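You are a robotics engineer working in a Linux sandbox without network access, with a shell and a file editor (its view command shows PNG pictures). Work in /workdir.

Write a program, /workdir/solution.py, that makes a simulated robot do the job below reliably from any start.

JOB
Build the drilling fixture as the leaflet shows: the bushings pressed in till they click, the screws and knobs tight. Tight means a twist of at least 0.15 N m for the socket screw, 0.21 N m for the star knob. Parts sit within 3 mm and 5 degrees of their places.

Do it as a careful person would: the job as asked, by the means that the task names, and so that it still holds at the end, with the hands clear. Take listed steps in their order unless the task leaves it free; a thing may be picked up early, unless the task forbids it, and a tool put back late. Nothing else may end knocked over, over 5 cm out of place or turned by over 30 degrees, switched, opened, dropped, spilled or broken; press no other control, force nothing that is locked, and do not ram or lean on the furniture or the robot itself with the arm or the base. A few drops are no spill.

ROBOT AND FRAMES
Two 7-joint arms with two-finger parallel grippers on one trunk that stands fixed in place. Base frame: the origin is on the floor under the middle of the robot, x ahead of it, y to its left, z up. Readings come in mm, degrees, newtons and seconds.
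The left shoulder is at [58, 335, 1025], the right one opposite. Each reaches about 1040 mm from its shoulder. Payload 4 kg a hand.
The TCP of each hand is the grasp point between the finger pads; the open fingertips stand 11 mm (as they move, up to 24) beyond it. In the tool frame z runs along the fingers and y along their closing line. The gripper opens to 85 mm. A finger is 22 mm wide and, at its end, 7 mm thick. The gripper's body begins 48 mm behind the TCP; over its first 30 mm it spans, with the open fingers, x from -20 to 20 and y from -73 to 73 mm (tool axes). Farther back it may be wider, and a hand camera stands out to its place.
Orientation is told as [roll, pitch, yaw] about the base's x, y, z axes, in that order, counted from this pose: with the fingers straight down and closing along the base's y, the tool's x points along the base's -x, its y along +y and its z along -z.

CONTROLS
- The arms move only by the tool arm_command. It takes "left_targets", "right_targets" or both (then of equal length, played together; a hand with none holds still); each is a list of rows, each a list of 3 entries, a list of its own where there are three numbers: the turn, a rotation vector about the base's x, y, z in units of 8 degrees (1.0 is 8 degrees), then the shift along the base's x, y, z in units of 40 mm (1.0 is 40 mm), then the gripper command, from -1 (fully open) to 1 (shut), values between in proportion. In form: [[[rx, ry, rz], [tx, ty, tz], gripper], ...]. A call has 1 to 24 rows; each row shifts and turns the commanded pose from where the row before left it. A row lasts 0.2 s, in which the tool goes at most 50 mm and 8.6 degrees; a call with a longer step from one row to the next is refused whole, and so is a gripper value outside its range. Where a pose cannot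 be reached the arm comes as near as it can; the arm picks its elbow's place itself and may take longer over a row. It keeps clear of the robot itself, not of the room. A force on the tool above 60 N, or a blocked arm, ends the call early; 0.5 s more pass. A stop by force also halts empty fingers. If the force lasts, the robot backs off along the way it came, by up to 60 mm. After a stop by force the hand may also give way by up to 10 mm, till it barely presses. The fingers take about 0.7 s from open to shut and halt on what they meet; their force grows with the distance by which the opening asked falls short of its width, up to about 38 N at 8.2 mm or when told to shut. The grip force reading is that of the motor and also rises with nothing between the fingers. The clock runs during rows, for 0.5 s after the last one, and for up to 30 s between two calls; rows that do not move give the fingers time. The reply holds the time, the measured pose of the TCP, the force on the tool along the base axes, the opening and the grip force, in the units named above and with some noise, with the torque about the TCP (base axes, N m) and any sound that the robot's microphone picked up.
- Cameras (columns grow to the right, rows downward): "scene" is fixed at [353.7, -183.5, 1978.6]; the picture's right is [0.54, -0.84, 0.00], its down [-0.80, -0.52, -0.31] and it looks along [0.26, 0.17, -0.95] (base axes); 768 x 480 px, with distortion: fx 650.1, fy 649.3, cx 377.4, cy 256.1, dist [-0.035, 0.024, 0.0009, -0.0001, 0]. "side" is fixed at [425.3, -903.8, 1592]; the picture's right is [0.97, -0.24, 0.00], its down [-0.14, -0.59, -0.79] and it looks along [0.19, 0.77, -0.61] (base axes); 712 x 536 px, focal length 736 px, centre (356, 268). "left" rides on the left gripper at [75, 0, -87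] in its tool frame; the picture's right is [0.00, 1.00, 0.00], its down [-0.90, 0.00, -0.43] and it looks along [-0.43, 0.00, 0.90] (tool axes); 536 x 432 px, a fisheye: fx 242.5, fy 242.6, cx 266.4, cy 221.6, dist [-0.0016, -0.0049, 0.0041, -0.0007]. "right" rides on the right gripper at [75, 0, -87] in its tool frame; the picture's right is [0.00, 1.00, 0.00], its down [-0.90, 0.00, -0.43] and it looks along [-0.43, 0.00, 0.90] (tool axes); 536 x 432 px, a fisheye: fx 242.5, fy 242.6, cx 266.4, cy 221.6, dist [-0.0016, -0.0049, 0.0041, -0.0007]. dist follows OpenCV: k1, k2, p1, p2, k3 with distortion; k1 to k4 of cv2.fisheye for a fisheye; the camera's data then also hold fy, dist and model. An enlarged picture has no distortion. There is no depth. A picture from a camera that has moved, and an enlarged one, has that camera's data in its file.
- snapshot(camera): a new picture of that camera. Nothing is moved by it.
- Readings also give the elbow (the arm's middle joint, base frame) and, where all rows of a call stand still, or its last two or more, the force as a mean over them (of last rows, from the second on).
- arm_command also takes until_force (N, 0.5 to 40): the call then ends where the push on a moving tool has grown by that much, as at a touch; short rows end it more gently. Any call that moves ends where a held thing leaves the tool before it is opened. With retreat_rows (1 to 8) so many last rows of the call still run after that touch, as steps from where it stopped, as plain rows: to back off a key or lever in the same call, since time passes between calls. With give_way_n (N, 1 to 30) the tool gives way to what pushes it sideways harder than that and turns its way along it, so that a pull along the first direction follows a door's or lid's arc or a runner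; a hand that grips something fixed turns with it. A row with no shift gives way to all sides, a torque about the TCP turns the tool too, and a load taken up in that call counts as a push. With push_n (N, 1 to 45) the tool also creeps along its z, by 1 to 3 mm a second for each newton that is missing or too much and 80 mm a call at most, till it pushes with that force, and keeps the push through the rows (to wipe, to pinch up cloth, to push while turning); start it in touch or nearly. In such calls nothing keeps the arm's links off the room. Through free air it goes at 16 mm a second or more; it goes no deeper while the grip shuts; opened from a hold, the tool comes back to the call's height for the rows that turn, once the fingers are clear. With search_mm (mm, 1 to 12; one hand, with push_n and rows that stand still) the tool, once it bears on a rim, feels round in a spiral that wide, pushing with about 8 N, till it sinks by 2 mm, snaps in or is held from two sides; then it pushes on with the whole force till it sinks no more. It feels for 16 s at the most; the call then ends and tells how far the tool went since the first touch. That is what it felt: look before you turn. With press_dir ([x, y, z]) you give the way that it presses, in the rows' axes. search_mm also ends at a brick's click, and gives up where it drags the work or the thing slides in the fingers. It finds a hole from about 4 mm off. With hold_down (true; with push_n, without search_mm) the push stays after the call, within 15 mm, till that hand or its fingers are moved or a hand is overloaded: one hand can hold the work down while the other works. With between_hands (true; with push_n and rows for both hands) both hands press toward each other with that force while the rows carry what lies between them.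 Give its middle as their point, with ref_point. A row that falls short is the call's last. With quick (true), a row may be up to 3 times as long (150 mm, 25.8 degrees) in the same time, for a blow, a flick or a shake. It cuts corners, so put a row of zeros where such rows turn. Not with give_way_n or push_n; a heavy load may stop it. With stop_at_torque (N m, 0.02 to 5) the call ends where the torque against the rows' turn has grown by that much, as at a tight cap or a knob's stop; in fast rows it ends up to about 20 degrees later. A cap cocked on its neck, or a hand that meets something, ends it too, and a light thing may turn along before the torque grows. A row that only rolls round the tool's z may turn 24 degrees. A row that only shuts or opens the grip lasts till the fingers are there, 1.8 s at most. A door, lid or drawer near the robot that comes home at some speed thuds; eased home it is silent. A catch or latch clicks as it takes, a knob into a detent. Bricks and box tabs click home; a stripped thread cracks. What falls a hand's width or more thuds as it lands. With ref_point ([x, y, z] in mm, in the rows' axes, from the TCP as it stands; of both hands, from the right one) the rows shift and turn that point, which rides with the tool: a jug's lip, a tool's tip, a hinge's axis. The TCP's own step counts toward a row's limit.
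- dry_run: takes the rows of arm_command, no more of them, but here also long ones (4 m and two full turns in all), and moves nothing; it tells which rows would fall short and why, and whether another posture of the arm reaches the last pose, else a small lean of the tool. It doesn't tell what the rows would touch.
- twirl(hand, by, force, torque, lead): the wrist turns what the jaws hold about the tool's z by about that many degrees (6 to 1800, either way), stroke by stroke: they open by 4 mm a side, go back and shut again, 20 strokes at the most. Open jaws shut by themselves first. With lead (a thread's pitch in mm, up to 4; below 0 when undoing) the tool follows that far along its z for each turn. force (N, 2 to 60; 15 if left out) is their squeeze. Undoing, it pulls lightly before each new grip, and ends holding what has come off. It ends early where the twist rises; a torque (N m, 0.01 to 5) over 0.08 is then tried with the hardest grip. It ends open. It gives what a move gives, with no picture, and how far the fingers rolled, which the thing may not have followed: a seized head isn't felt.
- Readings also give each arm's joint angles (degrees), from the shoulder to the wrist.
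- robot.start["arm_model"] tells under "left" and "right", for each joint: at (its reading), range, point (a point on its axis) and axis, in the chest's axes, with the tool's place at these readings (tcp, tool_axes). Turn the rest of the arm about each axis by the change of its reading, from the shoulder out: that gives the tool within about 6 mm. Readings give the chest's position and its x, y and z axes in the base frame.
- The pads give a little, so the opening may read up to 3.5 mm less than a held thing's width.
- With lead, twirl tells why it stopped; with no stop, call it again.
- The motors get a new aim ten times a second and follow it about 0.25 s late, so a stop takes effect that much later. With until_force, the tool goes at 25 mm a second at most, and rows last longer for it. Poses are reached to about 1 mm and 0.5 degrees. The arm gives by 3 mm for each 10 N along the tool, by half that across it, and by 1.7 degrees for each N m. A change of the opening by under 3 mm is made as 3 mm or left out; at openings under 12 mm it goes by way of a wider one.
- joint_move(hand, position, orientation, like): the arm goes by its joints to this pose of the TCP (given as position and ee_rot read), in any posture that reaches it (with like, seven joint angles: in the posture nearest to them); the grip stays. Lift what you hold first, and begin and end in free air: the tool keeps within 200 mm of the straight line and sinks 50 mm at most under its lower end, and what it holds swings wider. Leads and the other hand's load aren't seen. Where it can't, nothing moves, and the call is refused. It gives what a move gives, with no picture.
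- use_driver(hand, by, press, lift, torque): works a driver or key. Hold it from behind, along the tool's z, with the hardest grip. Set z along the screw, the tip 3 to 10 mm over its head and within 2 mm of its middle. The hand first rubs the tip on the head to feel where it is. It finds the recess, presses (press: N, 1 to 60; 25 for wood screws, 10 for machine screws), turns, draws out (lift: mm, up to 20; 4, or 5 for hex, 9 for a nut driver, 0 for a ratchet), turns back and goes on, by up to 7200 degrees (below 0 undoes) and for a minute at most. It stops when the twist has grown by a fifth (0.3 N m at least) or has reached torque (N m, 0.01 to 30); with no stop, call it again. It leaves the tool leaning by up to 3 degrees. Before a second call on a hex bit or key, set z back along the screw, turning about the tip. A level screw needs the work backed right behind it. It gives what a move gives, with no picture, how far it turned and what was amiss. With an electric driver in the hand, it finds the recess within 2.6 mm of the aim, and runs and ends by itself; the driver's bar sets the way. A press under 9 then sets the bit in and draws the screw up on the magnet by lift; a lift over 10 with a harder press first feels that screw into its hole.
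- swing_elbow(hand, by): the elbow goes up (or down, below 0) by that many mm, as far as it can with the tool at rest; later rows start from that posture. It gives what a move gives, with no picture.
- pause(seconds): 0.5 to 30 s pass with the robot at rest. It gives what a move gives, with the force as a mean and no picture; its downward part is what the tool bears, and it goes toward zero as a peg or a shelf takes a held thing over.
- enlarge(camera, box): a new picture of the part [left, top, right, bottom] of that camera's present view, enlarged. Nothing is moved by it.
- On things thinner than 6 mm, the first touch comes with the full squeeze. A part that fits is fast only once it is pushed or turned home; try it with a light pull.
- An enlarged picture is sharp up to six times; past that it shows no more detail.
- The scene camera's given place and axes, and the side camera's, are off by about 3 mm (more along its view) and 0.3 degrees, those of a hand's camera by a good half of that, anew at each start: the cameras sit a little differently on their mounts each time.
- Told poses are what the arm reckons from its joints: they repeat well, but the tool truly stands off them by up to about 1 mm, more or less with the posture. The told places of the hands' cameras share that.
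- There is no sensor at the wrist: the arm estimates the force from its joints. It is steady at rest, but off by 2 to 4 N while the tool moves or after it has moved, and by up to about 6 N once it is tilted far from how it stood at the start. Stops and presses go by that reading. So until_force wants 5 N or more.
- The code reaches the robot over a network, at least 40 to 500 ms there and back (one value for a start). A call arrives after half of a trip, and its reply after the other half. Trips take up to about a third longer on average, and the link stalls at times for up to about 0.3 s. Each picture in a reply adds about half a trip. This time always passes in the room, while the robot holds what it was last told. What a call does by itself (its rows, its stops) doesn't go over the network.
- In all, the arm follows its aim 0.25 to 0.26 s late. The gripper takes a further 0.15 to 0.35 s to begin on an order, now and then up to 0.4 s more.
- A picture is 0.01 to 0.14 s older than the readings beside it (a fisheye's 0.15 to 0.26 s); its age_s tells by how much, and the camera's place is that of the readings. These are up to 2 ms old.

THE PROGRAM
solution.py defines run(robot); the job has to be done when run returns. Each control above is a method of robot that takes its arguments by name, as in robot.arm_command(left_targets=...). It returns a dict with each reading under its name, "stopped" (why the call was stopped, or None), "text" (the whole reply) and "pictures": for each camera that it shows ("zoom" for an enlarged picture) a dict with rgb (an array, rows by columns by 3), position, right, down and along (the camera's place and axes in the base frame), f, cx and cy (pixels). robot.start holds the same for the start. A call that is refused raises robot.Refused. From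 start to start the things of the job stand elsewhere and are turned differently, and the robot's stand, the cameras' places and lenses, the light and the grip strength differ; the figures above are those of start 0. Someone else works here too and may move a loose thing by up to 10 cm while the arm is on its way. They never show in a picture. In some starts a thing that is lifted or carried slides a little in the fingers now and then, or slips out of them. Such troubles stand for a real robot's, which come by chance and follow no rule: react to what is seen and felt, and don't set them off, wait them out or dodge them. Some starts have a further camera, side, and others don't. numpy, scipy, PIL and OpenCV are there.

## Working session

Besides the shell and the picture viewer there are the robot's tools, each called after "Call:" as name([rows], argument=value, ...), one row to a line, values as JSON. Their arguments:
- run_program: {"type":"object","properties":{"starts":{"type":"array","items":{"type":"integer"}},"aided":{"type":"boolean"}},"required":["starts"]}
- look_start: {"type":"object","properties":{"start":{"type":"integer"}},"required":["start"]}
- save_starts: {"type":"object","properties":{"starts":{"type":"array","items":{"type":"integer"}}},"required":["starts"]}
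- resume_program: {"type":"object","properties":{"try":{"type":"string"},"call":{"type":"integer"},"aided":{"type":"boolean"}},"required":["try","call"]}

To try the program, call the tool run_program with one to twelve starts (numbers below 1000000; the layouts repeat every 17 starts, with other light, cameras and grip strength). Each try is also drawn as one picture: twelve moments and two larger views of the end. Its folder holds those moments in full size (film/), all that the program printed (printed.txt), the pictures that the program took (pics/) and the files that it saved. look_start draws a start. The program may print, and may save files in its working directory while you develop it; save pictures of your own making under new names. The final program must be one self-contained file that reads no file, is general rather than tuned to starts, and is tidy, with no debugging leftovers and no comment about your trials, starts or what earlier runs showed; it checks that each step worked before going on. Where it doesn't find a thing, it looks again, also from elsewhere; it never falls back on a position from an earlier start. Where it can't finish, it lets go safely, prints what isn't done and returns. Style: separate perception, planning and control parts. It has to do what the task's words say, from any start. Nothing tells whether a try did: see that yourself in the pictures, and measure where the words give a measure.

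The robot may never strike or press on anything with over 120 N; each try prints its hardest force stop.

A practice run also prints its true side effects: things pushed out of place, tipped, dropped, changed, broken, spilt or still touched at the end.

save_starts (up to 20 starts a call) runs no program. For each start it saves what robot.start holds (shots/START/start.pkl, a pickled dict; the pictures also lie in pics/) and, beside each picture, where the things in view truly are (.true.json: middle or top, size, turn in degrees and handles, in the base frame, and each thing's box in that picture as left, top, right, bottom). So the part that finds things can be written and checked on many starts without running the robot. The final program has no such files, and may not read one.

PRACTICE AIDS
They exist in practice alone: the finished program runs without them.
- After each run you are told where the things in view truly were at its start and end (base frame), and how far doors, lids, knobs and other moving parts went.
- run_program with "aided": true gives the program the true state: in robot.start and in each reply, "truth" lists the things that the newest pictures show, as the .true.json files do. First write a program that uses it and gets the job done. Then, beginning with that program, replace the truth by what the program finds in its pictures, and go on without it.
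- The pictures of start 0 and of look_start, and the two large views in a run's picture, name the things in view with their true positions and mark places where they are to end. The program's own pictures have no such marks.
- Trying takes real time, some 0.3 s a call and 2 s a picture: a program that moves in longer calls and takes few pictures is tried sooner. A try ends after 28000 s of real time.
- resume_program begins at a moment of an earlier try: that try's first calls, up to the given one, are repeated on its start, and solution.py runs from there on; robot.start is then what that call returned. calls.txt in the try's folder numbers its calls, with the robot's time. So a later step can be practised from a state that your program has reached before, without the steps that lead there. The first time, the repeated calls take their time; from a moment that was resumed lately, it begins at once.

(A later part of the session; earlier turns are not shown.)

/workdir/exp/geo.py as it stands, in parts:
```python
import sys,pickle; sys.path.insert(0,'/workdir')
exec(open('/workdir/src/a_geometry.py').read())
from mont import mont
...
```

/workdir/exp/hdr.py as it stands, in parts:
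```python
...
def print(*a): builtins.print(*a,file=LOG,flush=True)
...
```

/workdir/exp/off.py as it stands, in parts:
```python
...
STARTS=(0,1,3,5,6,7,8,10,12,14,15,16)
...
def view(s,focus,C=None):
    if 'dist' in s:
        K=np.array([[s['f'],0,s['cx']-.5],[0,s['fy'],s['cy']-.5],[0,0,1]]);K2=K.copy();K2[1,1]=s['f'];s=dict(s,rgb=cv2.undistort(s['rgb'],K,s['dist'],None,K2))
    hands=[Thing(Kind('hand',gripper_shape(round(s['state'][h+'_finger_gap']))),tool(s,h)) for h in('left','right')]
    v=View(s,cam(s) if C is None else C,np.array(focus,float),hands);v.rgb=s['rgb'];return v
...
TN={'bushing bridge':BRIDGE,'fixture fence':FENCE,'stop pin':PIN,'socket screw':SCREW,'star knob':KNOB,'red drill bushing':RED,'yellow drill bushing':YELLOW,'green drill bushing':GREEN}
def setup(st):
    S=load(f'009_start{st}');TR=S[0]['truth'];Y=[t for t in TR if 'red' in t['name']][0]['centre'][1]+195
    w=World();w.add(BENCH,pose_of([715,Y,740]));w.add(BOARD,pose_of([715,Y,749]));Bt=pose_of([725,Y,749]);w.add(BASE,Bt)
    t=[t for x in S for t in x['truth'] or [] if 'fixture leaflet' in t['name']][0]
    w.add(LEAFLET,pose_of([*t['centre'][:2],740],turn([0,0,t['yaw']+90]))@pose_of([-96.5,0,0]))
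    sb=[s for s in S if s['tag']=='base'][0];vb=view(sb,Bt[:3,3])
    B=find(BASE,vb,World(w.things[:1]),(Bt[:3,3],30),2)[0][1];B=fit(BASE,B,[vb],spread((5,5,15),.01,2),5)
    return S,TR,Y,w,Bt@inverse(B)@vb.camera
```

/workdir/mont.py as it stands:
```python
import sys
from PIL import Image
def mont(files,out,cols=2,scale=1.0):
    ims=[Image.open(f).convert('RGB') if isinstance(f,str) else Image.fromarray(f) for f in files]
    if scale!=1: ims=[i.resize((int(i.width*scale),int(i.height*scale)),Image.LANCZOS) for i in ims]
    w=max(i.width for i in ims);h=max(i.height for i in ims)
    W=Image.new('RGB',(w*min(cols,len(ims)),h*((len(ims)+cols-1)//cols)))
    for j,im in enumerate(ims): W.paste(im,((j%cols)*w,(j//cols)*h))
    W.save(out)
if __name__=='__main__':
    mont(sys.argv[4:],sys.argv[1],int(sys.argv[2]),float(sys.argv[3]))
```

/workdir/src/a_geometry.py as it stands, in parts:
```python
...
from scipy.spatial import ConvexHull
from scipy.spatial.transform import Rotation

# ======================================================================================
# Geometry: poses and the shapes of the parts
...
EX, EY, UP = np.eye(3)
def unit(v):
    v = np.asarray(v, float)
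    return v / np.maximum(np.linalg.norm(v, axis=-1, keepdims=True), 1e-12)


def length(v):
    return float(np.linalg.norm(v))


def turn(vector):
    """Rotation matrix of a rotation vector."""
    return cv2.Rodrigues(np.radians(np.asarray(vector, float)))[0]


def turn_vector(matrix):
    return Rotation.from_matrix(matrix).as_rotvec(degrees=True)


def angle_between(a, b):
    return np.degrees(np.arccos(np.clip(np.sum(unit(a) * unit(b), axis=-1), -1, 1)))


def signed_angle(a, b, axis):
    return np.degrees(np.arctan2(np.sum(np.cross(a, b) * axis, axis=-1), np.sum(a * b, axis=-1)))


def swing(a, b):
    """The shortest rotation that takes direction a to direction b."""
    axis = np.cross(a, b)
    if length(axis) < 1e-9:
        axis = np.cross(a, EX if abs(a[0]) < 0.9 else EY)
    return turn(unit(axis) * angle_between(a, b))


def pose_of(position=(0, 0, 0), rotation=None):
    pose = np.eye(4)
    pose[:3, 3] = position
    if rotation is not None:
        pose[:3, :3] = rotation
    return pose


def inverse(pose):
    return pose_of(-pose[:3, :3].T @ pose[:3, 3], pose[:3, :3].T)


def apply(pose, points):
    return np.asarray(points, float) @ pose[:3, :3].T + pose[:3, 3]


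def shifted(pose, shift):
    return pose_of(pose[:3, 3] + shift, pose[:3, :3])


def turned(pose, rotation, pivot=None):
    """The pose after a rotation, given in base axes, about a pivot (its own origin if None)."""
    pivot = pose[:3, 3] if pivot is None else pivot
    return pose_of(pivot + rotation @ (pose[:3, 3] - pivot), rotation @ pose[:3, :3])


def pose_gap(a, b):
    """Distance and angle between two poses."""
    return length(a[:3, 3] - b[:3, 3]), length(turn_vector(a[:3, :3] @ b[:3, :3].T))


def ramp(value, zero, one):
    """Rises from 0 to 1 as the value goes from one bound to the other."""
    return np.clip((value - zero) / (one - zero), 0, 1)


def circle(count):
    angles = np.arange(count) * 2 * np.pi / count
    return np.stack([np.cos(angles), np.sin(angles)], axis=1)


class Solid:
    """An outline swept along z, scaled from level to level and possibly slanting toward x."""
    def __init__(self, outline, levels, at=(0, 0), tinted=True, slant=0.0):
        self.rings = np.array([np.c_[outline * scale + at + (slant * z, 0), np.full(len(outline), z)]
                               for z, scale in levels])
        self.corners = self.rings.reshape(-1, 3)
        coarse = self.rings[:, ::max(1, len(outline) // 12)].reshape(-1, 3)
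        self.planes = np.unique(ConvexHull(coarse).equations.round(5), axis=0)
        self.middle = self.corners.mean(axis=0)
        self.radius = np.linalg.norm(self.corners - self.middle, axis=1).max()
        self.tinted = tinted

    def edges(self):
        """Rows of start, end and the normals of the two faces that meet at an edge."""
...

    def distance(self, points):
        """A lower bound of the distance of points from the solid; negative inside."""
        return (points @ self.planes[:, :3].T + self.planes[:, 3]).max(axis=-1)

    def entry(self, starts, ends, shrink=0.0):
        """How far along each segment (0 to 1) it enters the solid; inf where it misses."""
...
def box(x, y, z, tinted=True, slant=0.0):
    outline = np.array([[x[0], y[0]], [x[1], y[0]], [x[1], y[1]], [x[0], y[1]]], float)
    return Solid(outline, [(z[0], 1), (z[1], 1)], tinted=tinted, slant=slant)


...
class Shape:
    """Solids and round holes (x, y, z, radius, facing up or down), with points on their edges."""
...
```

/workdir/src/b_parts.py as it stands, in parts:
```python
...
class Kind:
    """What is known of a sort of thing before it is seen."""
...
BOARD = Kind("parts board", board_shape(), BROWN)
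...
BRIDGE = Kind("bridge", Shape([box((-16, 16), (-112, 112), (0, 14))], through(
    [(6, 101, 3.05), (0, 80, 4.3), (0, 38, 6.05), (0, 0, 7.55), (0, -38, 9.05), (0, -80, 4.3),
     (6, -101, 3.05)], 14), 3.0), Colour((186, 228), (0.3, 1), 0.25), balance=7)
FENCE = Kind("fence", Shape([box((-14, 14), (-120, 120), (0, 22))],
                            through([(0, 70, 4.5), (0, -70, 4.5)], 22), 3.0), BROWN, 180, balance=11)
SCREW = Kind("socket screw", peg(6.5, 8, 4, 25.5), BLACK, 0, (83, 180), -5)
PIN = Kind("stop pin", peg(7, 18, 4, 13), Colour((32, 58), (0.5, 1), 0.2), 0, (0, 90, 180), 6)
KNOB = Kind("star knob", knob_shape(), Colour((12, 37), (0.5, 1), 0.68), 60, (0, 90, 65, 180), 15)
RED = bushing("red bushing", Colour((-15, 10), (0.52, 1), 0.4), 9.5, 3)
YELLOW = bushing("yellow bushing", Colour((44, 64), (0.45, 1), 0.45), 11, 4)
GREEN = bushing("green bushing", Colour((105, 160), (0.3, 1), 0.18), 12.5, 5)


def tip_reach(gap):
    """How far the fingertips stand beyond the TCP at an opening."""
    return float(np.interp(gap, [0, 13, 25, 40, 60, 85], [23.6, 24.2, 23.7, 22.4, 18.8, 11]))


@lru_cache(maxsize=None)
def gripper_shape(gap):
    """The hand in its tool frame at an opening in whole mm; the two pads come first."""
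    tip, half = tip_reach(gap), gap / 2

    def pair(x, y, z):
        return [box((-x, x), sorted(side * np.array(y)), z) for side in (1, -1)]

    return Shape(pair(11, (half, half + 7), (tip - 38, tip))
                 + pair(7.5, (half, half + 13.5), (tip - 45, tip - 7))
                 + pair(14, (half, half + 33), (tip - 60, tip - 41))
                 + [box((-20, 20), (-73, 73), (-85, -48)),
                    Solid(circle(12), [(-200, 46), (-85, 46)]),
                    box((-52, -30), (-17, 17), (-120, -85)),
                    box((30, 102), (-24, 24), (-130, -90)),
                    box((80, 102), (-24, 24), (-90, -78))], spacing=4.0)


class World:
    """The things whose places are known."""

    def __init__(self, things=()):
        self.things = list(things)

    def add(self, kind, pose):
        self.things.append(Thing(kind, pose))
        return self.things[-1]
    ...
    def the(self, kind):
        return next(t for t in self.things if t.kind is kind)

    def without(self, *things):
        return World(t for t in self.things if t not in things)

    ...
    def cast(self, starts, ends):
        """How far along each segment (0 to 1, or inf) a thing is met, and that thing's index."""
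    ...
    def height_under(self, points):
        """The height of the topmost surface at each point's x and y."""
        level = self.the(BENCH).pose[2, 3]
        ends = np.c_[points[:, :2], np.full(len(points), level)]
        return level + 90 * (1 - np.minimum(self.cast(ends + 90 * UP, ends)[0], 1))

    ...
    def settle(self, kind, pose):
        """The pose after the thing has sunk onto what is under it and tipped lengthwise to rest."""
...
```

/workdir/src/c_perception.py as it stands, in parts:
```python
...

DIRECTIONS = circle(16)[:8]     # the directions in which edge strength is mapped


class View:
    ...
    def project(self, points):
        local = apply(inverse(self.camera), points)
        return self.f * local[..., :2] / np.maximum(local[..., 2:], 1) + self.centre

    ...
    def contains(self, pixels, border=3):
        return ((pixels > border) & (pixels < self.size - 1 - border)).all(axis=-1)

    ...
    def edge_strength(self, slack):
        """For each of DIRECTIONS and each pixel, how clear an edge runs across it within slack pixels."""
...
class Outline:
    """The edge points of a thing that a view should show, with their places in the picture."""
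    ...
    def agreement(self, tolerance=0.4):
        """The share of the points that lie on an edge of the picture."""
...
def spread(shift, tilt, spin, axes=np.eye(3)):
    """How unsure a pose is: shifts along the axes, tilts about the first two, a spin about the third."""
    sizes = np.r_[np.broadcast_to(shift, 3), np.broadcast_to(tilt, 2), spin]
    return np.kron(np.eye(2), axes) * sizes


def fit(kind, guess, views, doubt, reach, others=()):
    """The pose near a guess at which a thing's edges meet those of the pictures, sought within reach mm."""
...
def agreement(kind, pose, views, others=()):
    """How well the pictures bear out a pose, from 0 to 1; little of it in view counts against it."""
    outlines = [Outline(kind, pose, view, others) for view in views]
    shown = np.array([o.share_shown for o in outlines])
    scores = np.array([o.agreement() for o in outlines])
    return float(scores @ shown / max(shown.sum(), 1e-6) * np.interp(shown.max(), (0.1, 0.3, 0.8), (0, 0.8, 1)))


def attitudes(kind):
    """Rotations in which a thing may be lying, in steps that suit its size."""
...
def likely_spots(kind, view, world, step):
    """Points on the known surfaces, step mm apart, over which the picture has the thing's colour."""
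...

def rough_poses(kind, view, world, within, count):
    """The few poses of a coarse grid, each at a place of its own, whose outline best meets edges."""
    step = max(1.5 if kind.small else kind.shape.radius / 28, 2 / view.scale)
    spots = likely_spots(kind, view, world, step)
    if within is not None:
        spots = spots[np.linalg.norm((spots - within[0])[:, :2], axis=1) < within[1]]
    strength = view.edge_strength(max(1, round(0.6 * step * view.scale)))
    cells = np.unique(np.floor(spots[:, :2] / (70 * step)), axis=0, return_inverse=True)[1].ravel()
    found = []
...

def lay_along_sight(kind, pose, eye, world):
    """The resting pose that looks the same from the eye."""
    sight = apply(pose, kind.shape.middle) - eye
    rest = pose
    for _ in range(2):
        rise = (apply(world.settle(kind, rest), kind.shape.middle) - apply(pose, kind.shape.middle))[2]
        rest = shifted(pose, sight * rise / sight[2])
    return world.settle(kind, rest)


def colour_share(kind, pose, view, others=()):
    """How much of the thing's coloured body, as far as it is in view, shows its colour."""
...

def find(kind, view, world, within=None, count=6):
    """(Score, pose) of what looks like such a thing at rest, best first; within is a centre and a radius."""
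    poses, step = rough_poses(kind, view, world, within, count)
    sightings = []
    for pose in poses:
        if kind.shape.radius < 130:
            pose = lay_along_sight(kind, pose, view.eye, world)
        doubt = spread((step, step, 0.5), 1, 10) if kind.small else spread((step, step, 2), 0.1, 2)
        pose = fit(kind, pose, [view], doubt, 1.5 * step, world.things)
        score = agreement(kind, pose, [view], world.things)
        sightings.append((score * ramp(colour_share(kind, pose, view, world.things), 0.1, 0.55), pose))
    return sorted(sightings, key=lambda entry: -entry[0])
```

View /tmp/l.png

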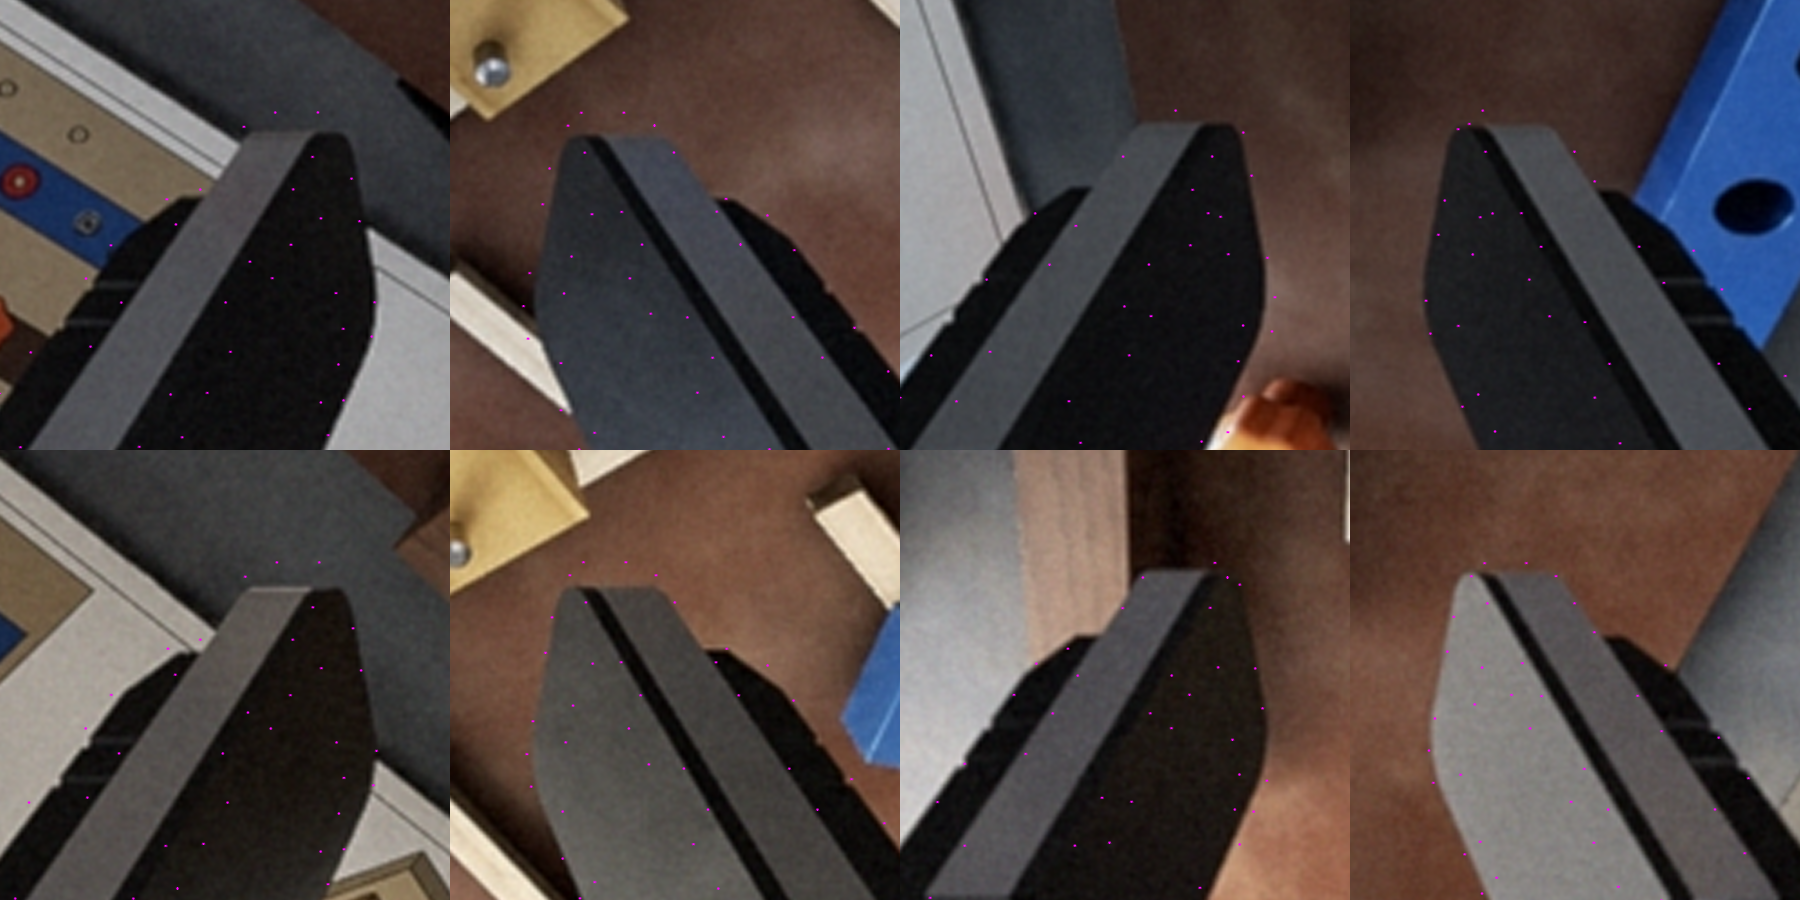

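```bash
cd /workdir
python3 - <<'E'
s=open('/workdir/src/c_perception.py').read()
old=s[s.index("def rough_poses("):s.index("def lay_along_sight")]
new='''def edge_scores(kind, view, rotation, middles, step):
    """For each place of its middle, how well the outline of a thing so turned meets edges."""
    strength = view.edge_strength(max(1, round(0.6 * step * view.scale)))
    origins = middles - rotation @ kind.shape.middle
    outline = Outline(kind, pose_of(origins.mean(axis=0), rotation), view, None, 64)
    direction = np.abs(outline.normals @ DIRECTIONS.T).argmax(axis=1)
    pixels = view.project(origins[:, None] + outline.local @ rotation.T)
    inside = view.contains(pixels)
    u, v = np.moveaxis(np.rint(pixels * inside[..., None]).astype(int), -1, 0)
    return (strength[direction, v, u] * inside).sum(axis=1) / (inside.sum(axis=1) + 16)


def best_distinct(kind, scored, apart, count):
    """The best poses among (score, middle, rotation) that differ in place or in direction."""
    chosen, axis = [], 2 if kind.small else 1
    for _, middle, rotation in sorted(scored, key=lambda entry: -entry[0]):
        rivals = [r for m, r in chosen if length(m - middle) < apart]
        if len(rivals) < 3 and all(angle_between(r[:, axis], rotation[:, axis]) > 25 for r in rivals):
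            chosen.append((middle, rotation))
        if len(chosen) == count:
            break
    return [pose_of(middle - rotation @ kind.shape.middle, rotation) for middle, rotation in chosen]


def rough_poses(kind, view, spots, step, count):
    """The few poses over some spots at which a thing's outline best meets edges."""
    cells = np.unique(np.floor(spots[:, :2] / (70 * step)), axis=0, return_inverse=True)[1].ravel()
    scored = []
    for cell in np.unique(cells):
        ground = spots[cells == cell]
        upward = (view.eye - ground) / (view.eye - ground)[:, 2:]
        for rotation in attitudes(kind):
            middles = ground - upward * ((kind.shape.corners - kind.shape.middle) @ rotation[2]).min()
            scores = edge_scores(kind, view, rotation, middles, step)
            scored += [(scores[i], middles[i], rotation) for i in np.argsort(-scores)[:3]]
    return best_distinct(kind, scored, 5 * step, count)


'''
s=s.replace(old,new)
s=s[:s.index("def find(")]+'''def credit(kind, pose, views, others=()):
    """How well edges and colour together bear out a pose, from 0 to 1."""
    colour = max(colour_share(kind, pose, view, others) for view in views)
    return agreement(kind, pose, views, others) * float(ramp(colour, 0.1, 0.5))


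def find(kind, view, world, near=None, within=np.inf):
    """(Credit, pose) of what looks like such a thing at rest, best first."""
    step = max(1.5 if kind.small else kind.shape.radius / 28, 2 / view.scale)
    spots = likely_spots(kind, view, world, step)
    if near is not None:
        spots = spots[np.linalg.norm((spots - near)[:, :2], axis=1) < within]
    sightings = []
    for pose in rough_poses(kind, view, spots, step, 6):
        if kind in PARTS:
            pose = lay_along_sight(kind, pose, view.eye, world)
        doubt = spread((step, step, 0.3), 1, 10) if kind.small else spread((step, step, 0.5), 0.1, 2)
        pose = fit(kind, pose, [view], doubt, 1.5 * step, world.things)
        sightings.append((credit(kind, pose, [view], world.things), pose))
    return sorted(sightings, key=lambda entry: -entry[0])


def refit(kind, guess, views, doubt, others=()):
    """(Credit, pose) of a thing that may be off a guess by three times the doubt in any respect."""
    step = 2.0 if kind.small else 3.0

    def fitted(start):
        pose = fit(kind, start, views, doubt + spread(0.3, 0.3, 0.3), 2 * step, others)
        return credit(kind, pose, views, others), pose

    best = fitted(guess)
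    if best[0] > SURE:
        return best
    offsets = 6 * qmc.Halton(3, scramble=False).random(401)[1:] - 3
    middles = apply(guess, kind.shape.middle) + offsets @ doubt[:3, :3].T
    scored = []
    for vector in offsets[:40] @ doubt[3:, 3:].T:
        rotation = turn(vector) @ guess[:3, :3]
        scores = sum(edge_scores(kind, view, rotation, middles, step) for view in views)
        scored += [(scores[i], middles[i], rotation) for i in np.argsort(-scores)[:3]]
    return max([best] + [fitted(pose) for pose in best_distinct(kind, scored, step, 5)], key=lambda entry: entry[0])


def solve_mount(cameras, seen):
    """The error of a hand camera's told pose, and the pose of a level thing seen from several sides."""
    marks = np.c_[circle(4) * 75, np.full(4, 18)]
    rough = levelled(seen[0])

    def unpack(x):
        return pose_of(x[:3], turn(x[3:6])), rough @ pose_of(x[6:9], turn(x[9] * UP))

    def misfits(x):
        mount, pose = unpack(x)
        offsets = [apply(camera @ mount @ inverse(camera) @ one, marks) - apply(pose, marks)
                   for camera, one in zip(cameras, seen)]
        return np.r_[np.ravel(offsets), x[:3] / 3, x[3:6] / 0.2]

    return unpack(least_squares(misfits, np.zeros(10), loss="soft_l1").x)


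'''
s=s.replace("DIRECTIONS = circle(16)[:8]     # the directions in which edge strength is mapped\n","DIRECTIONS = circle(16)[:8]     # the directions in which edge strength is mapped\nSURE, LIKELY = 0.8, 0.55        # credits at which a sighting needs no rival, and counts at all\n")
s=s.replace("doubt + spread(0.3, 0.3, 0.3)","doubt")
open('/workdir/src/c_perception.py','w').write(s)
s=open('/workdir/src/a_geometry.py').read()
s=s.replace('''def pose_gap(a, b):''','''def levelled(pose):
    return turned(pose, swing(pose[:3, 2], UP))


def pose_gap(a, b):''').replace("from scipy.spatial.transform import Rotation\n","from scipy.spatial.transform import Rotation\nfrom scipy.stats import qmc\n")
s=s.replace('''    def distance(self, points):''','''    def skin(self, spacing):
        """Points all over the surface."""
        low, high = self.bounds
        grid = np.stack(np.meshgrid(*(np.linspace(a, b, int(np.ceil((b - a) / spacing)) + 1)
                                      for a, b in zip(low, high))), axis=-1).reshape(-1, 3)
        depth = -self.distance(grid)
        return grid[(depth > -0.3 * spacing) & (depth < 0.5 * spacing)]

    def distance(self, points):''').replace('''        self.tinted = tinted

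''','''        self.bounds = self.corners.min(axis=0), self.corners.max(axis=0)
        self.tinted = tinted

''')
open('/workdir/src/a_geometry.py','w').write(s)
s=open('/workdir/src/b_parts.py').read()
s=s.replace('''12.5, 5)
''','''12.5, 5)
PARTS = {BRIDGE: 1, FENCE: 1, KNOB: 2, GREEN: 1, RED: 1, YELLOW: 1, PIN: 1, SCREW: 2}
''')
old=s[s.index("@lru_cache(maxsize=None)\ndef gripper_shape"):s.index("class World")]
new='''@lru_cache(maxsize=None)
def gripper(gap):
    """The hand in its tool frame at an opening in whole mm; the fingers' solids come first."""
    tip, half = tip_reach(gap), gap / 2

    def pair(x, y, z):
        return [box((-x, x), sorted(side * np.array(y)), z) for side in (1, -1)]

    return Kind("hand", Shape(pair(11, (half, half + 7), (tip - 38, tip))
                              + pair(7.5, (half, half + 13.5), (tip - 45, tip - 7))
                              + pair(14, (half, half + 33), (tip - 60, tip - 41))
                              + [box((-20, 20), (-73, 73), (-85, -48)),
                                 Solid(circle(12), [(-350, 50), (-85, 44)]),
                                 box((-52, -30), (-17, 17), (-120, -85)),
                                 box((30, 102), (-24, 24), (-130, -95)),
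                                 box((85, 102), (-24, 24), (-95, -78))], spacing=50))


'''
s=s.replace(old,new)
open('/workdir/src/b_parts.py','w').write(s)
s=open('/workdir/exp/off.py').read()
s=s.replace("Kind('hand',gripper_shape(round(s['state'][h+'_finger_gap'])))","gripper(round(s['state'][h+'_finger_gap']))")
open('/workdir/exp/off.py','w').write(s)
E
cat > src/d_planning.py <<'E'
# ======================================================================================
# Planning: reach, room, grasps, routes and viewpoints
# ======================================================================================

FINGERS_DOWN = np.diag([-1.0, 1.0, -1.0])
CAMERA_IN_TOOL = np.array([75, 0, -87.5])
HOVER = 45      # height over a grasp from which the hand goes straight down


class Arm:
    """Kinematics of one arm with its elbow held up. Poses may come stacked."""
    UPPER, FORE, HAND, REACH = 421.0, 314.4, 309.5, 724.0

    def __init__(self, name, chest):
        self.name = name
        self.side = 1 if name == "left" else -1
        self.shoulder = np.asarray(chest) + (60, 330 * self.side, 0)
        self.rest = self.aimed(self.shoulder + (260, 270 * self.side, 55), -UP, 0)

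    def wrist(self, poses):
        return poses[..., :3, 3] - self.HAND * poses[..., :3, 2]

    def elbow(self, poses):
        line = self.wrist(poses) - self.shoulder
        span = np.minimum(np.linalg.norm(line, axis=-1, keepdims=True), self.REACH + 10)
        line = unit(line)
        up = unit(UP - line * line[..., 2:])
        along = (self.UPPER ** 2 - self.FORE ** 2 + span ** 2) / (2 * span)
        out = np.sqrt(np.maximum(self.UPPER ** 2 - along ** 2, 1))
        return self.shoulder + along * line + out * unit(up + 0.27 * self.side * np.cross(up, line))

    def joints(self, poses):
        elbow, z, s = self.elbow(poses), poses[..., :3, 2], self.side
        upper, fore = unit(elbow - self.shoulder), unit(self.wrist(poses) - elbow)
        second, fourth, sixth = unit(np.cross(UP, upper)), unit(np.cross(upper, fore)), unit(np.cross(fore, z))
        bend = np.where(np.sum(fourth * sixth, axis=-1) < -0.3, -1, 1)
        sixth = sixth * bend[..., None]
        return np.stack([-s * np.degrees(np.arctan2(upper[..., 1], upper[..., 0])), angle_between(UP, upper),
                         s * signed_angle(second, fourth, upper), angle_between(upper, fore),
                         s * signed_angle(fourth, sixth, fore), bend * angle_between(fore, z),
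                         s * signed_angle(sixth, -poses[..., :3, 1], z)], axis=-1)

    def untwisted(self, position, z):
        """The tool's x at which the last joint is about in the middle of its range."""
        outward = unit((position - self.HAND * z - self.shoulder) * (1, 1, 0))
        return outward - (z - UP) * np.sum(outward * z, axis=-1, keepdims=True) / np.maximum(1 - z[..., 2:], 1e-6)

    def twist(self, poses):
        z = poses[..., :3, 2]
        return signed_angle(self.untwisted(poses[..., :3, 3], z), poses[..., :3, 0], z)

    def aimed(self, position, z, twist):
        x = turn(z * twist) @ self.untwisted(position, z)
        return pose_of(position, np.c_[x, np.cross(z, x), z])

    def strain(self, poses, lift=0):
        """How awkward poses are, also when raised by lift; inf where the arm cannot take them."""
        wrist = self.wrist(poses) - self.shoulder
        span = np.maximum(np.linalg.norm(wrist, axis=-1), np.linalg.norm(wrist + lift * UP, axis=-1))
        lean, twist = angle_between(poses[..., :3, 2], -UP), np.abs(self.twist(poses))
        joints = np.abs(self.joints(poses))
        possible = ((span < self.REACH) & (wrist[..., 0] > 190) & (lean < 62) & (twist < 140)
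                    & (joints[..., 5] < 108) & (joints[..., 6] < 155) & (joints[..., 3] < 135))
        cost = ((lean / 45) ** 2 + (twist / 150) ** 2 + ramp(span, 690, 750)
                + ramp(joints[..., 5], 90, 120) + ramp(joints[..., 6], 115, 165))
        return np.where(possible, cost, np.inf)

    def within_reach(self, pose):
        """The pose, leaned toward the shoulder as far as the arm needs it."""
        for _ in range(40):
            toward = self.shoulder - self.wrist(pose)
            if length(toward) <= self.REACH + 2:
                break
            pose = turned(pose, turn(0.7 * unit(np.cross(toward, pose[:3, 2]))))
        return pose

    def skeleton(self, pose):
        """Points along the arm, all of which lies within some 55 mm of them."""
        wrist, elbow = self.wrist(pose), self.elbow(pose)
        hand = apply(pose, [(0, 0, -30), (0, 25, -60), (0, -25, -60), (55, 0, -100)])
        return np.r_[np.linspace(elbow, wrist, 7), np.linspace(wrist, hand[0], 7), hand]


@lru_cache(maxsize=None)
def feelers(gap):
    """Points all over the hand, and the extra room that each wants."""
    solids = gripper(gap).shape.solids
    rules = [(2.5, 0)] * 2 + [(4, 0.5)] * 2 + [(8, 3)] * 2 + [(14, 9)] * (len(solids) - 6)
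    clouds = [solid.skin(spacing) for solid, (spacing, _) in zip(solids, rules)]
    return np.concatenate(clouds), np.repeat([extra for _, extra in rules], [len(c) for c in clouds])


def room(points, world, extra=0.0, enough=30.0):
    """The least distance of points from the things of the world, up to a distance that is enough."""
    extra = np.broadcast_to(extra, len(points))
    least = enough
    for thing in world.things:
        shape, margin = thing.kind.shape, max(least, 0) + extra.max()
        near = ((points - thing.middle) ** 2).sum(axis=1) < (shape.radius + margin) ** 2
        local, wanted = apply(inverse(thing.pose), points[near]), extra[near]
        for solid in shape.solids if len(local) else ():
            close = np.flatnonzero(local[:, 2] < solid.bounds[1][2] + margin)
            close = close[((local[close] > solid.bounds[0] - margin)
                           & (local[close] < solid.bounds[1] + margin)).all(axis=1)]
            if len(close):
                least = min(least, (solid.distance(local[close]) - wanted[close]).min())
    return least


def hand_room(pose, gap, world, enough=30.0):
    points, extra = feelers(round(gap))
    return room(apply(pose, points), world, extra, enough)


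def arm_room(arm, pose, other):
    """The room between an arm and the skeleton of the other one."""
    return np.linalg.norm(arm.skeleton(pose)[:, None] - other, axis=2).min() - 125


def plan_route(arm, start, goal, gap, load, world, other):
    """Legs of poses, up, across and down, that go no higher than need be; load is points in the tool frame."""
    wanted = 12.0 if len(load) else 25.0

    def room_at(pose):
        around_load = room(apply(pose, load), world, 0, wanted) if len(load) else wanted
        return min(hand_room(pose, gap, world, wanted), around_load, arm_room(arm, pose, other))

    def leg(a, b):
        twists = arm.twist(a), arm.twist(b)
        bend = turn_vector(swing(a[:3, 2], b[:3, 2]))
        count = int(max(pose_gap(a, b)[0] / 24, (length(bend) + abs(twists[1] - twists[0])) / 7)) + 1
        return [arm.within_reach(arm.aimed(a[:3, 3] + t * (b - a)[:3, 3], turn(t * bend) @ a[:3, 2],
                                           np.interp(t, (0, 1), twists)))
                for t in np.arange(1, count) / count] + [b]

    needed = min(room_at(start), room_at(goal)) - 1
    best, most = None, -np.inf
    for rise in (None, 0, 15, 30, 50, 75, 100, 130, 170, 220):
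        corners = [start, goal]
        if rise is not None:
            top = max(start[2, 3], goal[2, 3]) + rise
            corners[1:1] = [arm.within_reach(shifted(p, (top - p[2, 3]) * UP)) for p in corners if p[2, 3] < top - 1]
        legs = [leg(a, b) for a, b in zip(corners, corners[1:])]
        least = min(room_at(pose) for poses in legs for pose in poses)
        if least >= needed:
            return legs
        if least > most:
            best, most = legs, least
    return best if most > min(4, needed - 4) else None


def bearing(azimuth, slope):
    """The direction that lies so many degrees off the vertical, toward an azimuth."""
    return turn(azimuth * UP) @ turn(slope * EY) @ UP


def plan_viewpoint(arm, start, target, radius, dislike, world, other, screens=(), twists=range(-120, 121, 30)):
    """A tool pose from which the hand camera sees a ball around a target, or None.

    dislike(direction) is the cost of looking from that direction; screens may hide the target."""
    directions = [bearing(azimuth, slope) for slope in (15, 30, 45, 60, 70) for azimuth in range(0, 360, 20)]
    sights = [unit((-0.2, aside, 1)) for aside in ((0, 0.5, -0.5) if radius < 60 else (0,))]
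    poses, costs = [], []
    for direction in sorted(directions, key=dislike)[:45]:
        starts = target + 12 * direction + np.r_[np.eye(3), -np.eye(3)] * 4
        hidden = np.isfinite(World(screens).cast(starts, starts + 190 * direction)[0]).mean()
        for twist, sight in itertools.product(twists, sights):
            rotation = arm.aimed(target, -UP, twist)[:3, :3]
            rotation = swing(rotation @ sight, -direction) @ rotation
            for further in (0, 50, 110):
                eye = target + (175 + 0.8 * radius + further) * direction
                poses.append(pose_of(eye - rotation @ CAMERA_IN_TOOL, rotation))
                costs.append(dislike(direction) + 6 * hidden + further / 100 + 0.3 * abs(sight[1]))
    poses = np.array(poses)
    costs = costs + 0.4 * arm.strain(poses) + np.abs(arm.twist(poses) - arm.twist(start)) / 250
    for index in np.argsort(costs)[:np.isfinite(costs).sum()]:
        if arm_room(arm, poses[index], other) > 25 and hand_room(poses[index], 85, world) > 25:
            return poses[index]
    return None


@dataclass(eq=False)
class Grasp:
    tool: np.ndarray        # the tool's pose in the part's frame
    width: float
    cost: float
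    exact: bool = True      # whether the part can be fitted from this grasp

    @property
    def opening(self):
        return self.width + 9


def grasp_at(point, rotation, width, aside, depth, cost, exact=True):
    """The grasp that has a point of the part aside from the pads' middle and depth short of their ends."""
    rotation = rotation @ FINGERS_DOWN
    return Grasp(pose_of(point - rotation @ (aside, 0, tip_reach(width) - depth), rotation), width, cost, exact)


@lru_cache(maxsize=None)
def grasps_of(kind):
    across, _, height = kind.shape.size
    leans = range(-170, 181, 10)
    if not kind.small:
        return [grasp_at((0, along, height / 2), turn(lean * EX) @ turn(side * UP), across, 0, depth,
                         (along / 45) ** 2 + abs(depth - 4) / 5 + abs(lean) / 60)
                for lean in range(-40, 41, 10) for side in (90, -90)
                for along in (0, 20, -20, 45, -45) for depth in (4, 2, 0, -2)]
    if kind is KNOB:
        return [grasp_at(18 * UP, turn(spin * UP) @ turn(lean * EY), width, 0, depth, cost + abs(depth - 7) / 5)
                for lean in leans for spin, width, cost in ((0, 31.1, 0), (30, 36, 1)) for depth in (7, 4)]
    head = kind.shape.solids[0].middle
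    grasps = [grasp_at(head, turn(lean * EY), across, aside, depth, (aside / 12) ** 2 + ((5.5 - depth) / 4) ** 2)
              for lean in leans for aside in (0, 4, -4, 7, -7) for depth in (5.2, 4, 2.8, 1.5)]
    if kind is SCREW:
        grasps += [grasp_at(kind.shape.middle, turn(tilt * EX) @ turn(side * UP), height, aside, depth,
                            0.8 + (aside / 12) ** 2 + ((5.5 - depth) / 4) ** 2, exact=False)
                   for tilt in (-84, -92) for side in (0, 180)
                   for aside in (0, 5, -5, 7.5, -7.5, 9.5, -9.5) for depth in (4.2, 3, 1.8)]
    return grasps


class Station:
    """A pose of a part, and the ways in which each arm can hold the part there."""

    def __init__(self, kind, pose, world, fitting=False, picking=False):
        self.pose, self.world, self.fitting = pose, world, fitting
        self.grasps = grasps_of(kind)
        step = 15 if kind.symmetry == 0 or (fitting and kind.small) else kind.symmetry
        if kind.symmetry == 0 and abs(pose[2, 2]) < 0.95:
            level = unit(np.cross(UP, pose[:3, 2]))
            pose = pose_of(pose[:3, 3], np.c_[np.cross(level, pose[:3, 2]), level, pose[:3, 2]])
        rolls = (0, 7, -7, 14, -14, 21, -21) if picking and not kind.small else (0,)
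        self.likes = np.array([turned(pose, turn(roll * pose[:3, 1]), apply(pose, kind.shape.middle))
                               @ pose_of(rotation=turn(spin * UP))
                               for roll in rolls for spin in range(0, 360, step)])
        self.rolls = np.abs(np.repeat(rolls, 360 // step))
        self.floor = apply(pose, kind.shape.corners)[:, 2].min()
        self.tables, self.known = {}, {}

    def strains(self, arm):
        """The arm's strain for each grasp and each of the like poses of the part."""
        if arm not in self.tables:
            tools = self.likes @ np.array([grasp.tool for grasp in self.grasps])[:, None]
            tips = np.array([[tip_reach(grasp.width)] for grasp in self.grasps])
            lowest = tools[..., 2, 3] + tips * tools[..., 2, 2] - 11 * np.abs(tools[..., 2, :2]).sum(axis=-1)
            usable = (tools[..., 2, 2] < -0.5) & (lowest > self.floor - 3)
            usable &= np.array([[grasp.exact or not self.fitting] for grasp in self.grasps])
            table = np.full(usable.shape, np.inf)
            table[usable] = arm.strain(tools[usable], HOVER) + 2 * np.abs(tools[usable][:, 2, 1])
            self.tables[arm] = table + np.where(self.rolls > 0, 2.5 + self.rolls / 7, 0)
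        return self.tables[arm]

    def access(self, arm, index):
        """The cost and the tool pose of the best way to have a grasp here."""
        if (arm, index) not in self.known:
            grasp, strains = self.grasps[index], self.strains(arm)[index]
            best = np.inf, None
            for like in np.argsort(strains)[:8]:
                if strains[like] >= best[0] - 0.2:
                    break
                tool = self.likes[like] @ grasp.tool
                best = min(best, (strains[like] + self.crowding(tool, grasp), tool), key=lambda way: way[0])
            self.known[arm, index] = best
        return self.known[arm, index]

    def crowding(self, tool, grasp):
        if any(hand_room(tool, gap, self.world, 1) < 0.7 for gap in (grasp.opening, grasp.width)):
            return np.inf
        around = min(hand_room(shifted(tool, lift * UP), grasp.opening, self.world, 5) for lift in (4, 25, HOVER))
        return np.inf if around < 0.7 else 2.5 * float(ramp(around, 4.5, 0.7)) ** 2


@dataclass
class Transfer:
    """One pick and one put."""
    cost: float = np.inf
    arm: Arm = None
    grasp: Grasp = None
    pick: np.ndarray = None
    put: np.ndarray = None
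    fitting: bool = False


def transfer_bounds(arm, source, target):
    return (source.strains(arm).min(axis=1) + target.strains(arm).min(axis=1)
            + [grasp.cost for grasp in source.grasps])


def best_transfer(arms, source, target, limit=np.inf):
    options = sorted((bound, index, arm.name, arm) for arm in arms
                     for index, bound in enumerate(transfer_bounds(arm, source, target)) if bound < limit)
    best = Transfer()
    for bound, index, _, arm in options:
        if bound >= best.cost:
            break
        first, second = (target, source) if target.fitting else (source, target)
        if np.isfinite(first.access(arm, index)[0]):
            cost = source.grasps[index].cost + first.access(arm, index)[0] + second.access(arm, index)[0]
            if cost < best.cost:
                best = Transfer(cost, arm, source.grasps[index], source.access(arm, index)[1],
                                target.access(arm, index)[1], target.fitting)
    return best


def resting_places(kind, world, arms):
    """Poses in which a part could be laid on free board, a few handy spots for each way of lying."""
    board = world.the(BOARD)
    half = board.kind.shape.size / 2 - 45
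    grid = np.stack(np.meshgrid(np.arange(-half[0], half[0], 15), np.arange(-half[1], half[1] + 15, 15), 0), -1)
    spots = apply(board.pose, grid.reshape(-1, 3))
    far = np.array([np.linalg.norm((spots - arm.shoulder)[:, :2], axis=1) for arm in arms])
    area = np.r_[np.c_[circle(16), np.zeros(16)] * (kind.shape.radius + 24), np.c_[circle(8), np.zeros(8)] * 20]
    free = None
    for tilt, yaw in itertools.product(kind.tilts, range(0, 360, 30)):
        if tilt == 180 or (tilt == 0 and yaw >= max(kind.symmetry, 1)):
            continue
        rotation = turn(yaw * UP) @ turn(tilt * EX)
        if not kind.small:
            area = np.array([(x, y, 0) for x in (-32, -16, 0, 16, 32) for y in range(-135, 136, 9)]) @ rotation.T
        if free is None or not kind.small:
            heights = world.height_under((spots[:, None] + area).reshape(-1, 3)).reshape(len(spots), -1)
            free = np.flatnonzero(heights.max(axis=1) < board.pose[2, 3] + 2)
        for spot in {free[cost[free].argmin()] for cost in (*far, far.max(axis=0)) if len(free)}:
            yield world.settle(kind, pose_of(spots[spot] - rotation @ kind.shape.middle, rotation))


def plan_transfer(thing, seat, world, arms, keep_free=()):
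    """The next transfer toward a seat: straight there, or to a place from which that goes better.

    Without a seat the part is only moved off the things in keep_free."""
    kind, world = thing.kind, world.without(thing)
    source = Station(kind, thing.pose, world, picking=True)
    goal = None if seat is None else Station(kind, seat, world, fitting=True)
    best = Transfer() if seat is None else best_transfer(arms, source, goal)
    detour, least = 2.5, best.cost
    if least < detour + 1.5:
        return best
    crowded = World(world.things + list(keep_free))
    stops = [Station(kind, pose, crowded) for pose in resting_places(kind, crowded, arms)]

    def bound(a, b):
        return 0 if b is None else min(transfer_bounds(arm, a, b).min() for arm in arms)

    def blind_end(stop):
        return 20 - 5 * stop.pose[2, 2]

    ranked = sorted(((bound(source, stop) + min(bound(stop, goal), blind_end(stop)), stop) for stop in stops),
                    key=lambda entry: entry[0])
    for rank, (estimate, stop) in enumerate(ranked):
        if detour + estimate >= least or (rank > 12 and least < 12):
            break
        first = best_transfer(arms, source, stop, least - detour)
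        if detour + first.cost < least:
            onward = 0 if goal is None else min(best_transfer(arms, stop, goal).cost, blind_end(stop))
            if detour + first.cost + onward < least:
                best, least = first, detour + first.cost + onward
    return best


E
cat > /tmp/t4.py <<'E'
exec(open('/workdir/exp/off.py').read())
# detect all parts in the 12 recorded starts and store poses; compare with truth yaw convention
from multiprocessing import Pool
cv2.setNumThreads(1)
def one(st):
    S,TR,Y,w,C=setup(st);out=[]
    Z=[s for s in S if s['cam']=='scene' and s['tag'] in TN]
    for t,s in zip([t for t in TR if t['name'] in TN],Z):
        k=TN[t['name']];v=view(s,t['centre'],C);r=find(k,v,w,np.array(t['centre']),25)
        sc,p=r[0];out.append((t['name'],p))
        ax=p[:3,2] if k.small and t['tilt']>30 else p[:3,1]
        if k in(SCREW,BRIDGE) or t['tilt']>30 or sc<.8: print(st,t['name'],'%.2f'%sc,(apply(p,k.shape.middle)-t['centre']).round(1),t['yaw'],'%.0f'%np.degrees(np.arctan2(ax[1],ax[0])),t['tilt'],np.array([s for s,_ in r[1:3]]))
    return out
with Pool(2) as P: R=P.map(one,STARTS)
pickle.dump(dict(zip(STARTS,R)),open('/workdir/exp/poses.pkl','wb'))
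E
export OMP_NUM_THREADS=1; time python3 /tmp/t4.py | sort -k2,3 -k1,1n
```

```text
multiprocessing.pool.RemoteTraceback: 
"""
Traceback (most recent call last):
  File "/tmp/t4.py", line 6, in one
    S,TR,Y,w,C=setup(st);out=[]
               ~~~~~^^^^
  File "<string>", line 38, in setup
  File "/workdir/src/c_perception.py", line 281, in find
    spots = spots[np.linalg.norm((spots - near)[:, :2], axis=1) < within]
                                  ~~~~~~^~~~~~
ValueError: setting an array element with a sequence. The requested array has an inhomogeneous shape after 1 dimensions. The detected shape was (2,) + inhomogeneous part.
"""

The above exception was the direct cause of the following exception:

Traceback (most recent call last):
  File "/tmp/t4.py", line 14, in <module>
    with Pool(2) as P: R=P.map(one,STARTS)
                         ~~~~~^^^^^^^^^^^^
ValueError: setting an array element with a sequence. The requested array has an inhomogeneous shape after 1 dimensions. The detected shape was (2,) + inhomogeneous part.

real	0m2.330s
user	0m2.577s
sys	0m0.552s
```

```bash
cd /workdir; sed -i 's/(Bt\[:3,3\],30),2)/Bt[:3,3],30)/' exp/off.py; export OMP_NUM_THREADS=1; time python3 /tmp/t4.py 2>&1 | sort -k2,3 -k1,1n | tail -50
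```

```text
0 bushing bridge 0.97 [ 0.3 -0.   0.1] 86.0 -94 0 [0.75 0.12]
1 bushing bridge 0.97 [ 0.5  0.8 -0.3] 142.0 -37 5 [0.72 0.4 ]
3 bushing bridge 0.98 [ 0.3 -0.  -0.2] 99.0 -81 0 [0.77 0.14]
5 bushing bridge 0.96 [ 0.1  0.2 -0.4] 6.0 -174 0 [0.73 0.11]
6 bushing bridge 0.98 [ 0.  -0.1 -0.6] 85.0 -95 5 [0.64 0.48]
7 bushing bridge 0.99 [-0.1 -0.4 -0.3] 131.0 -49 4 [0.76 0.13]
8 bushing bridge 1.00 [ 0.2 -0.1  0.2] -106.0 74 0 [0.77 0.15]
10 bushing bridge 0.78 [ 0.4 -0.3 -0.6] 58.0 -122 0 [0.55 0.06]
12 bushing bridge 0.99 [ 0.2  0.3 -0.3] 123.0 -57 3 [0.76 0.09]
14 bushing bridge 0.97 [ 1.   0.2 -4.5] 152.0 -28 4 [0.73 0.14]
15 bushing bridge 0.96 [ 0.2  0.1 -0.8] 113.0 -67 4 [0.73 0.45]
16 bushing bridge 0.97 [ 0.2 -0.   0. ] 0.0 -180 0 [0.74 0.12]
7 fixture fence 0.69 [ 0.1 -0.2 -0.5] -92.0 88 0 [0.69 0.2 ]
0 socket screw 0.73 [ 0.1 -0.1  0.6] -148.0 -34 83 [0.4  0.32]
0 socket screw 0.76 [-0.6  0.5  0.6] -162.0 82 83 [0.51 0.41]
1 socket screw 0.71 [ 0.   0.2 -0.2] -171.0 -171 108 [0.51 0.51]
1 socket screw 0.85 [-0.1  1.4  0.6] -178.0 67 83 [0.41 0.39]
3 socket screw 0.67 [ 0.1 -0.6  0.6] -8.0 -106 83 [0.41 0.38]
3 socket screw 0.88 [-0.   0.7  0.6] -180.0 65 83 [0.38 0.36]
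5 socket screw 0.75 [ 0.5 -0.2  0.6] -21.0 94 83 [0.47 0.4 ]
5 socket screw 0.91 [ 0.3 -0.2  0.6] -143.0 -28 83 [0.47 0.43]
6 socket screw 0.83 [-1.  -0.2  0.6] 55.0 170 83 [0.46 0.39]
6 socket screw 0.92 [0.3 0.  0.2] 120.0 -55 79 [0.48 0.31]
7 socket screw 0.65 [ 0.6 -0.2  0.6] -150.0 95 83 [0.37 0.3 ]
7 socket screw 0.71 [-0.1 -0.   0.6] -104.0 11 83 [0.49 0.44]
8 socket screw 0.67 [0.5 0.8 0.6] -137.0 -22 83 [0.46 0.44]
8 socket screw 0.80 [-0.5  0.2  0.6] -84.0 161 83 [0.54 0.42]
10 socket screw 0.83 [ 0.4 -0.6  0.6] 168.0 -77 83 [0.44 0.41]
10 socket screw 0.84 [0.2 0.  0.6] -109.0 135 83 [0.4  0.38]
12 socket screw 0.71 [10.1  6.2 11.7] 146.0 -54 83 [0.7 0.4]
12 socket screw 0.83 [ 0.6 -0.1  0.6] -78.0 37 83 [0.54 0.39]
14 socket screw 0.75 [-0.5  0.5  0.6] -178.0 66 83 [0.42 0.39]
14 socket screw 0.77 [-0.8  0.1  0.6] -87.0 158 83 [0.55 0.44]
15 socket screw 0.74 [ 0.3 -0.3  0.6] 50.0 -64 83 [0.47 0.47]
15 socket screw 0.89 [-0.5  0.   0.6] -63.0 -178 83 [0.52 0.42]
16 socket screw 0.71 [-0.5  1.3  0.6] 102.0 -141 83 [0.5  0.44]
16 socket screw 0.86 [0.  0.4 0.6] -126.0 -11 83 [0.51 0.45]
10 star knob 0.69 [-0.5  0.1 -0.4] 104.0 0 65 [0.51 0.44]
14 star knob 0.72 [ 0.  -0.   0.3] -87.0 -176 90 [0.51 0.36]
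real	0m34.853s
user	1m4.084s
sys	0m2.993s
```

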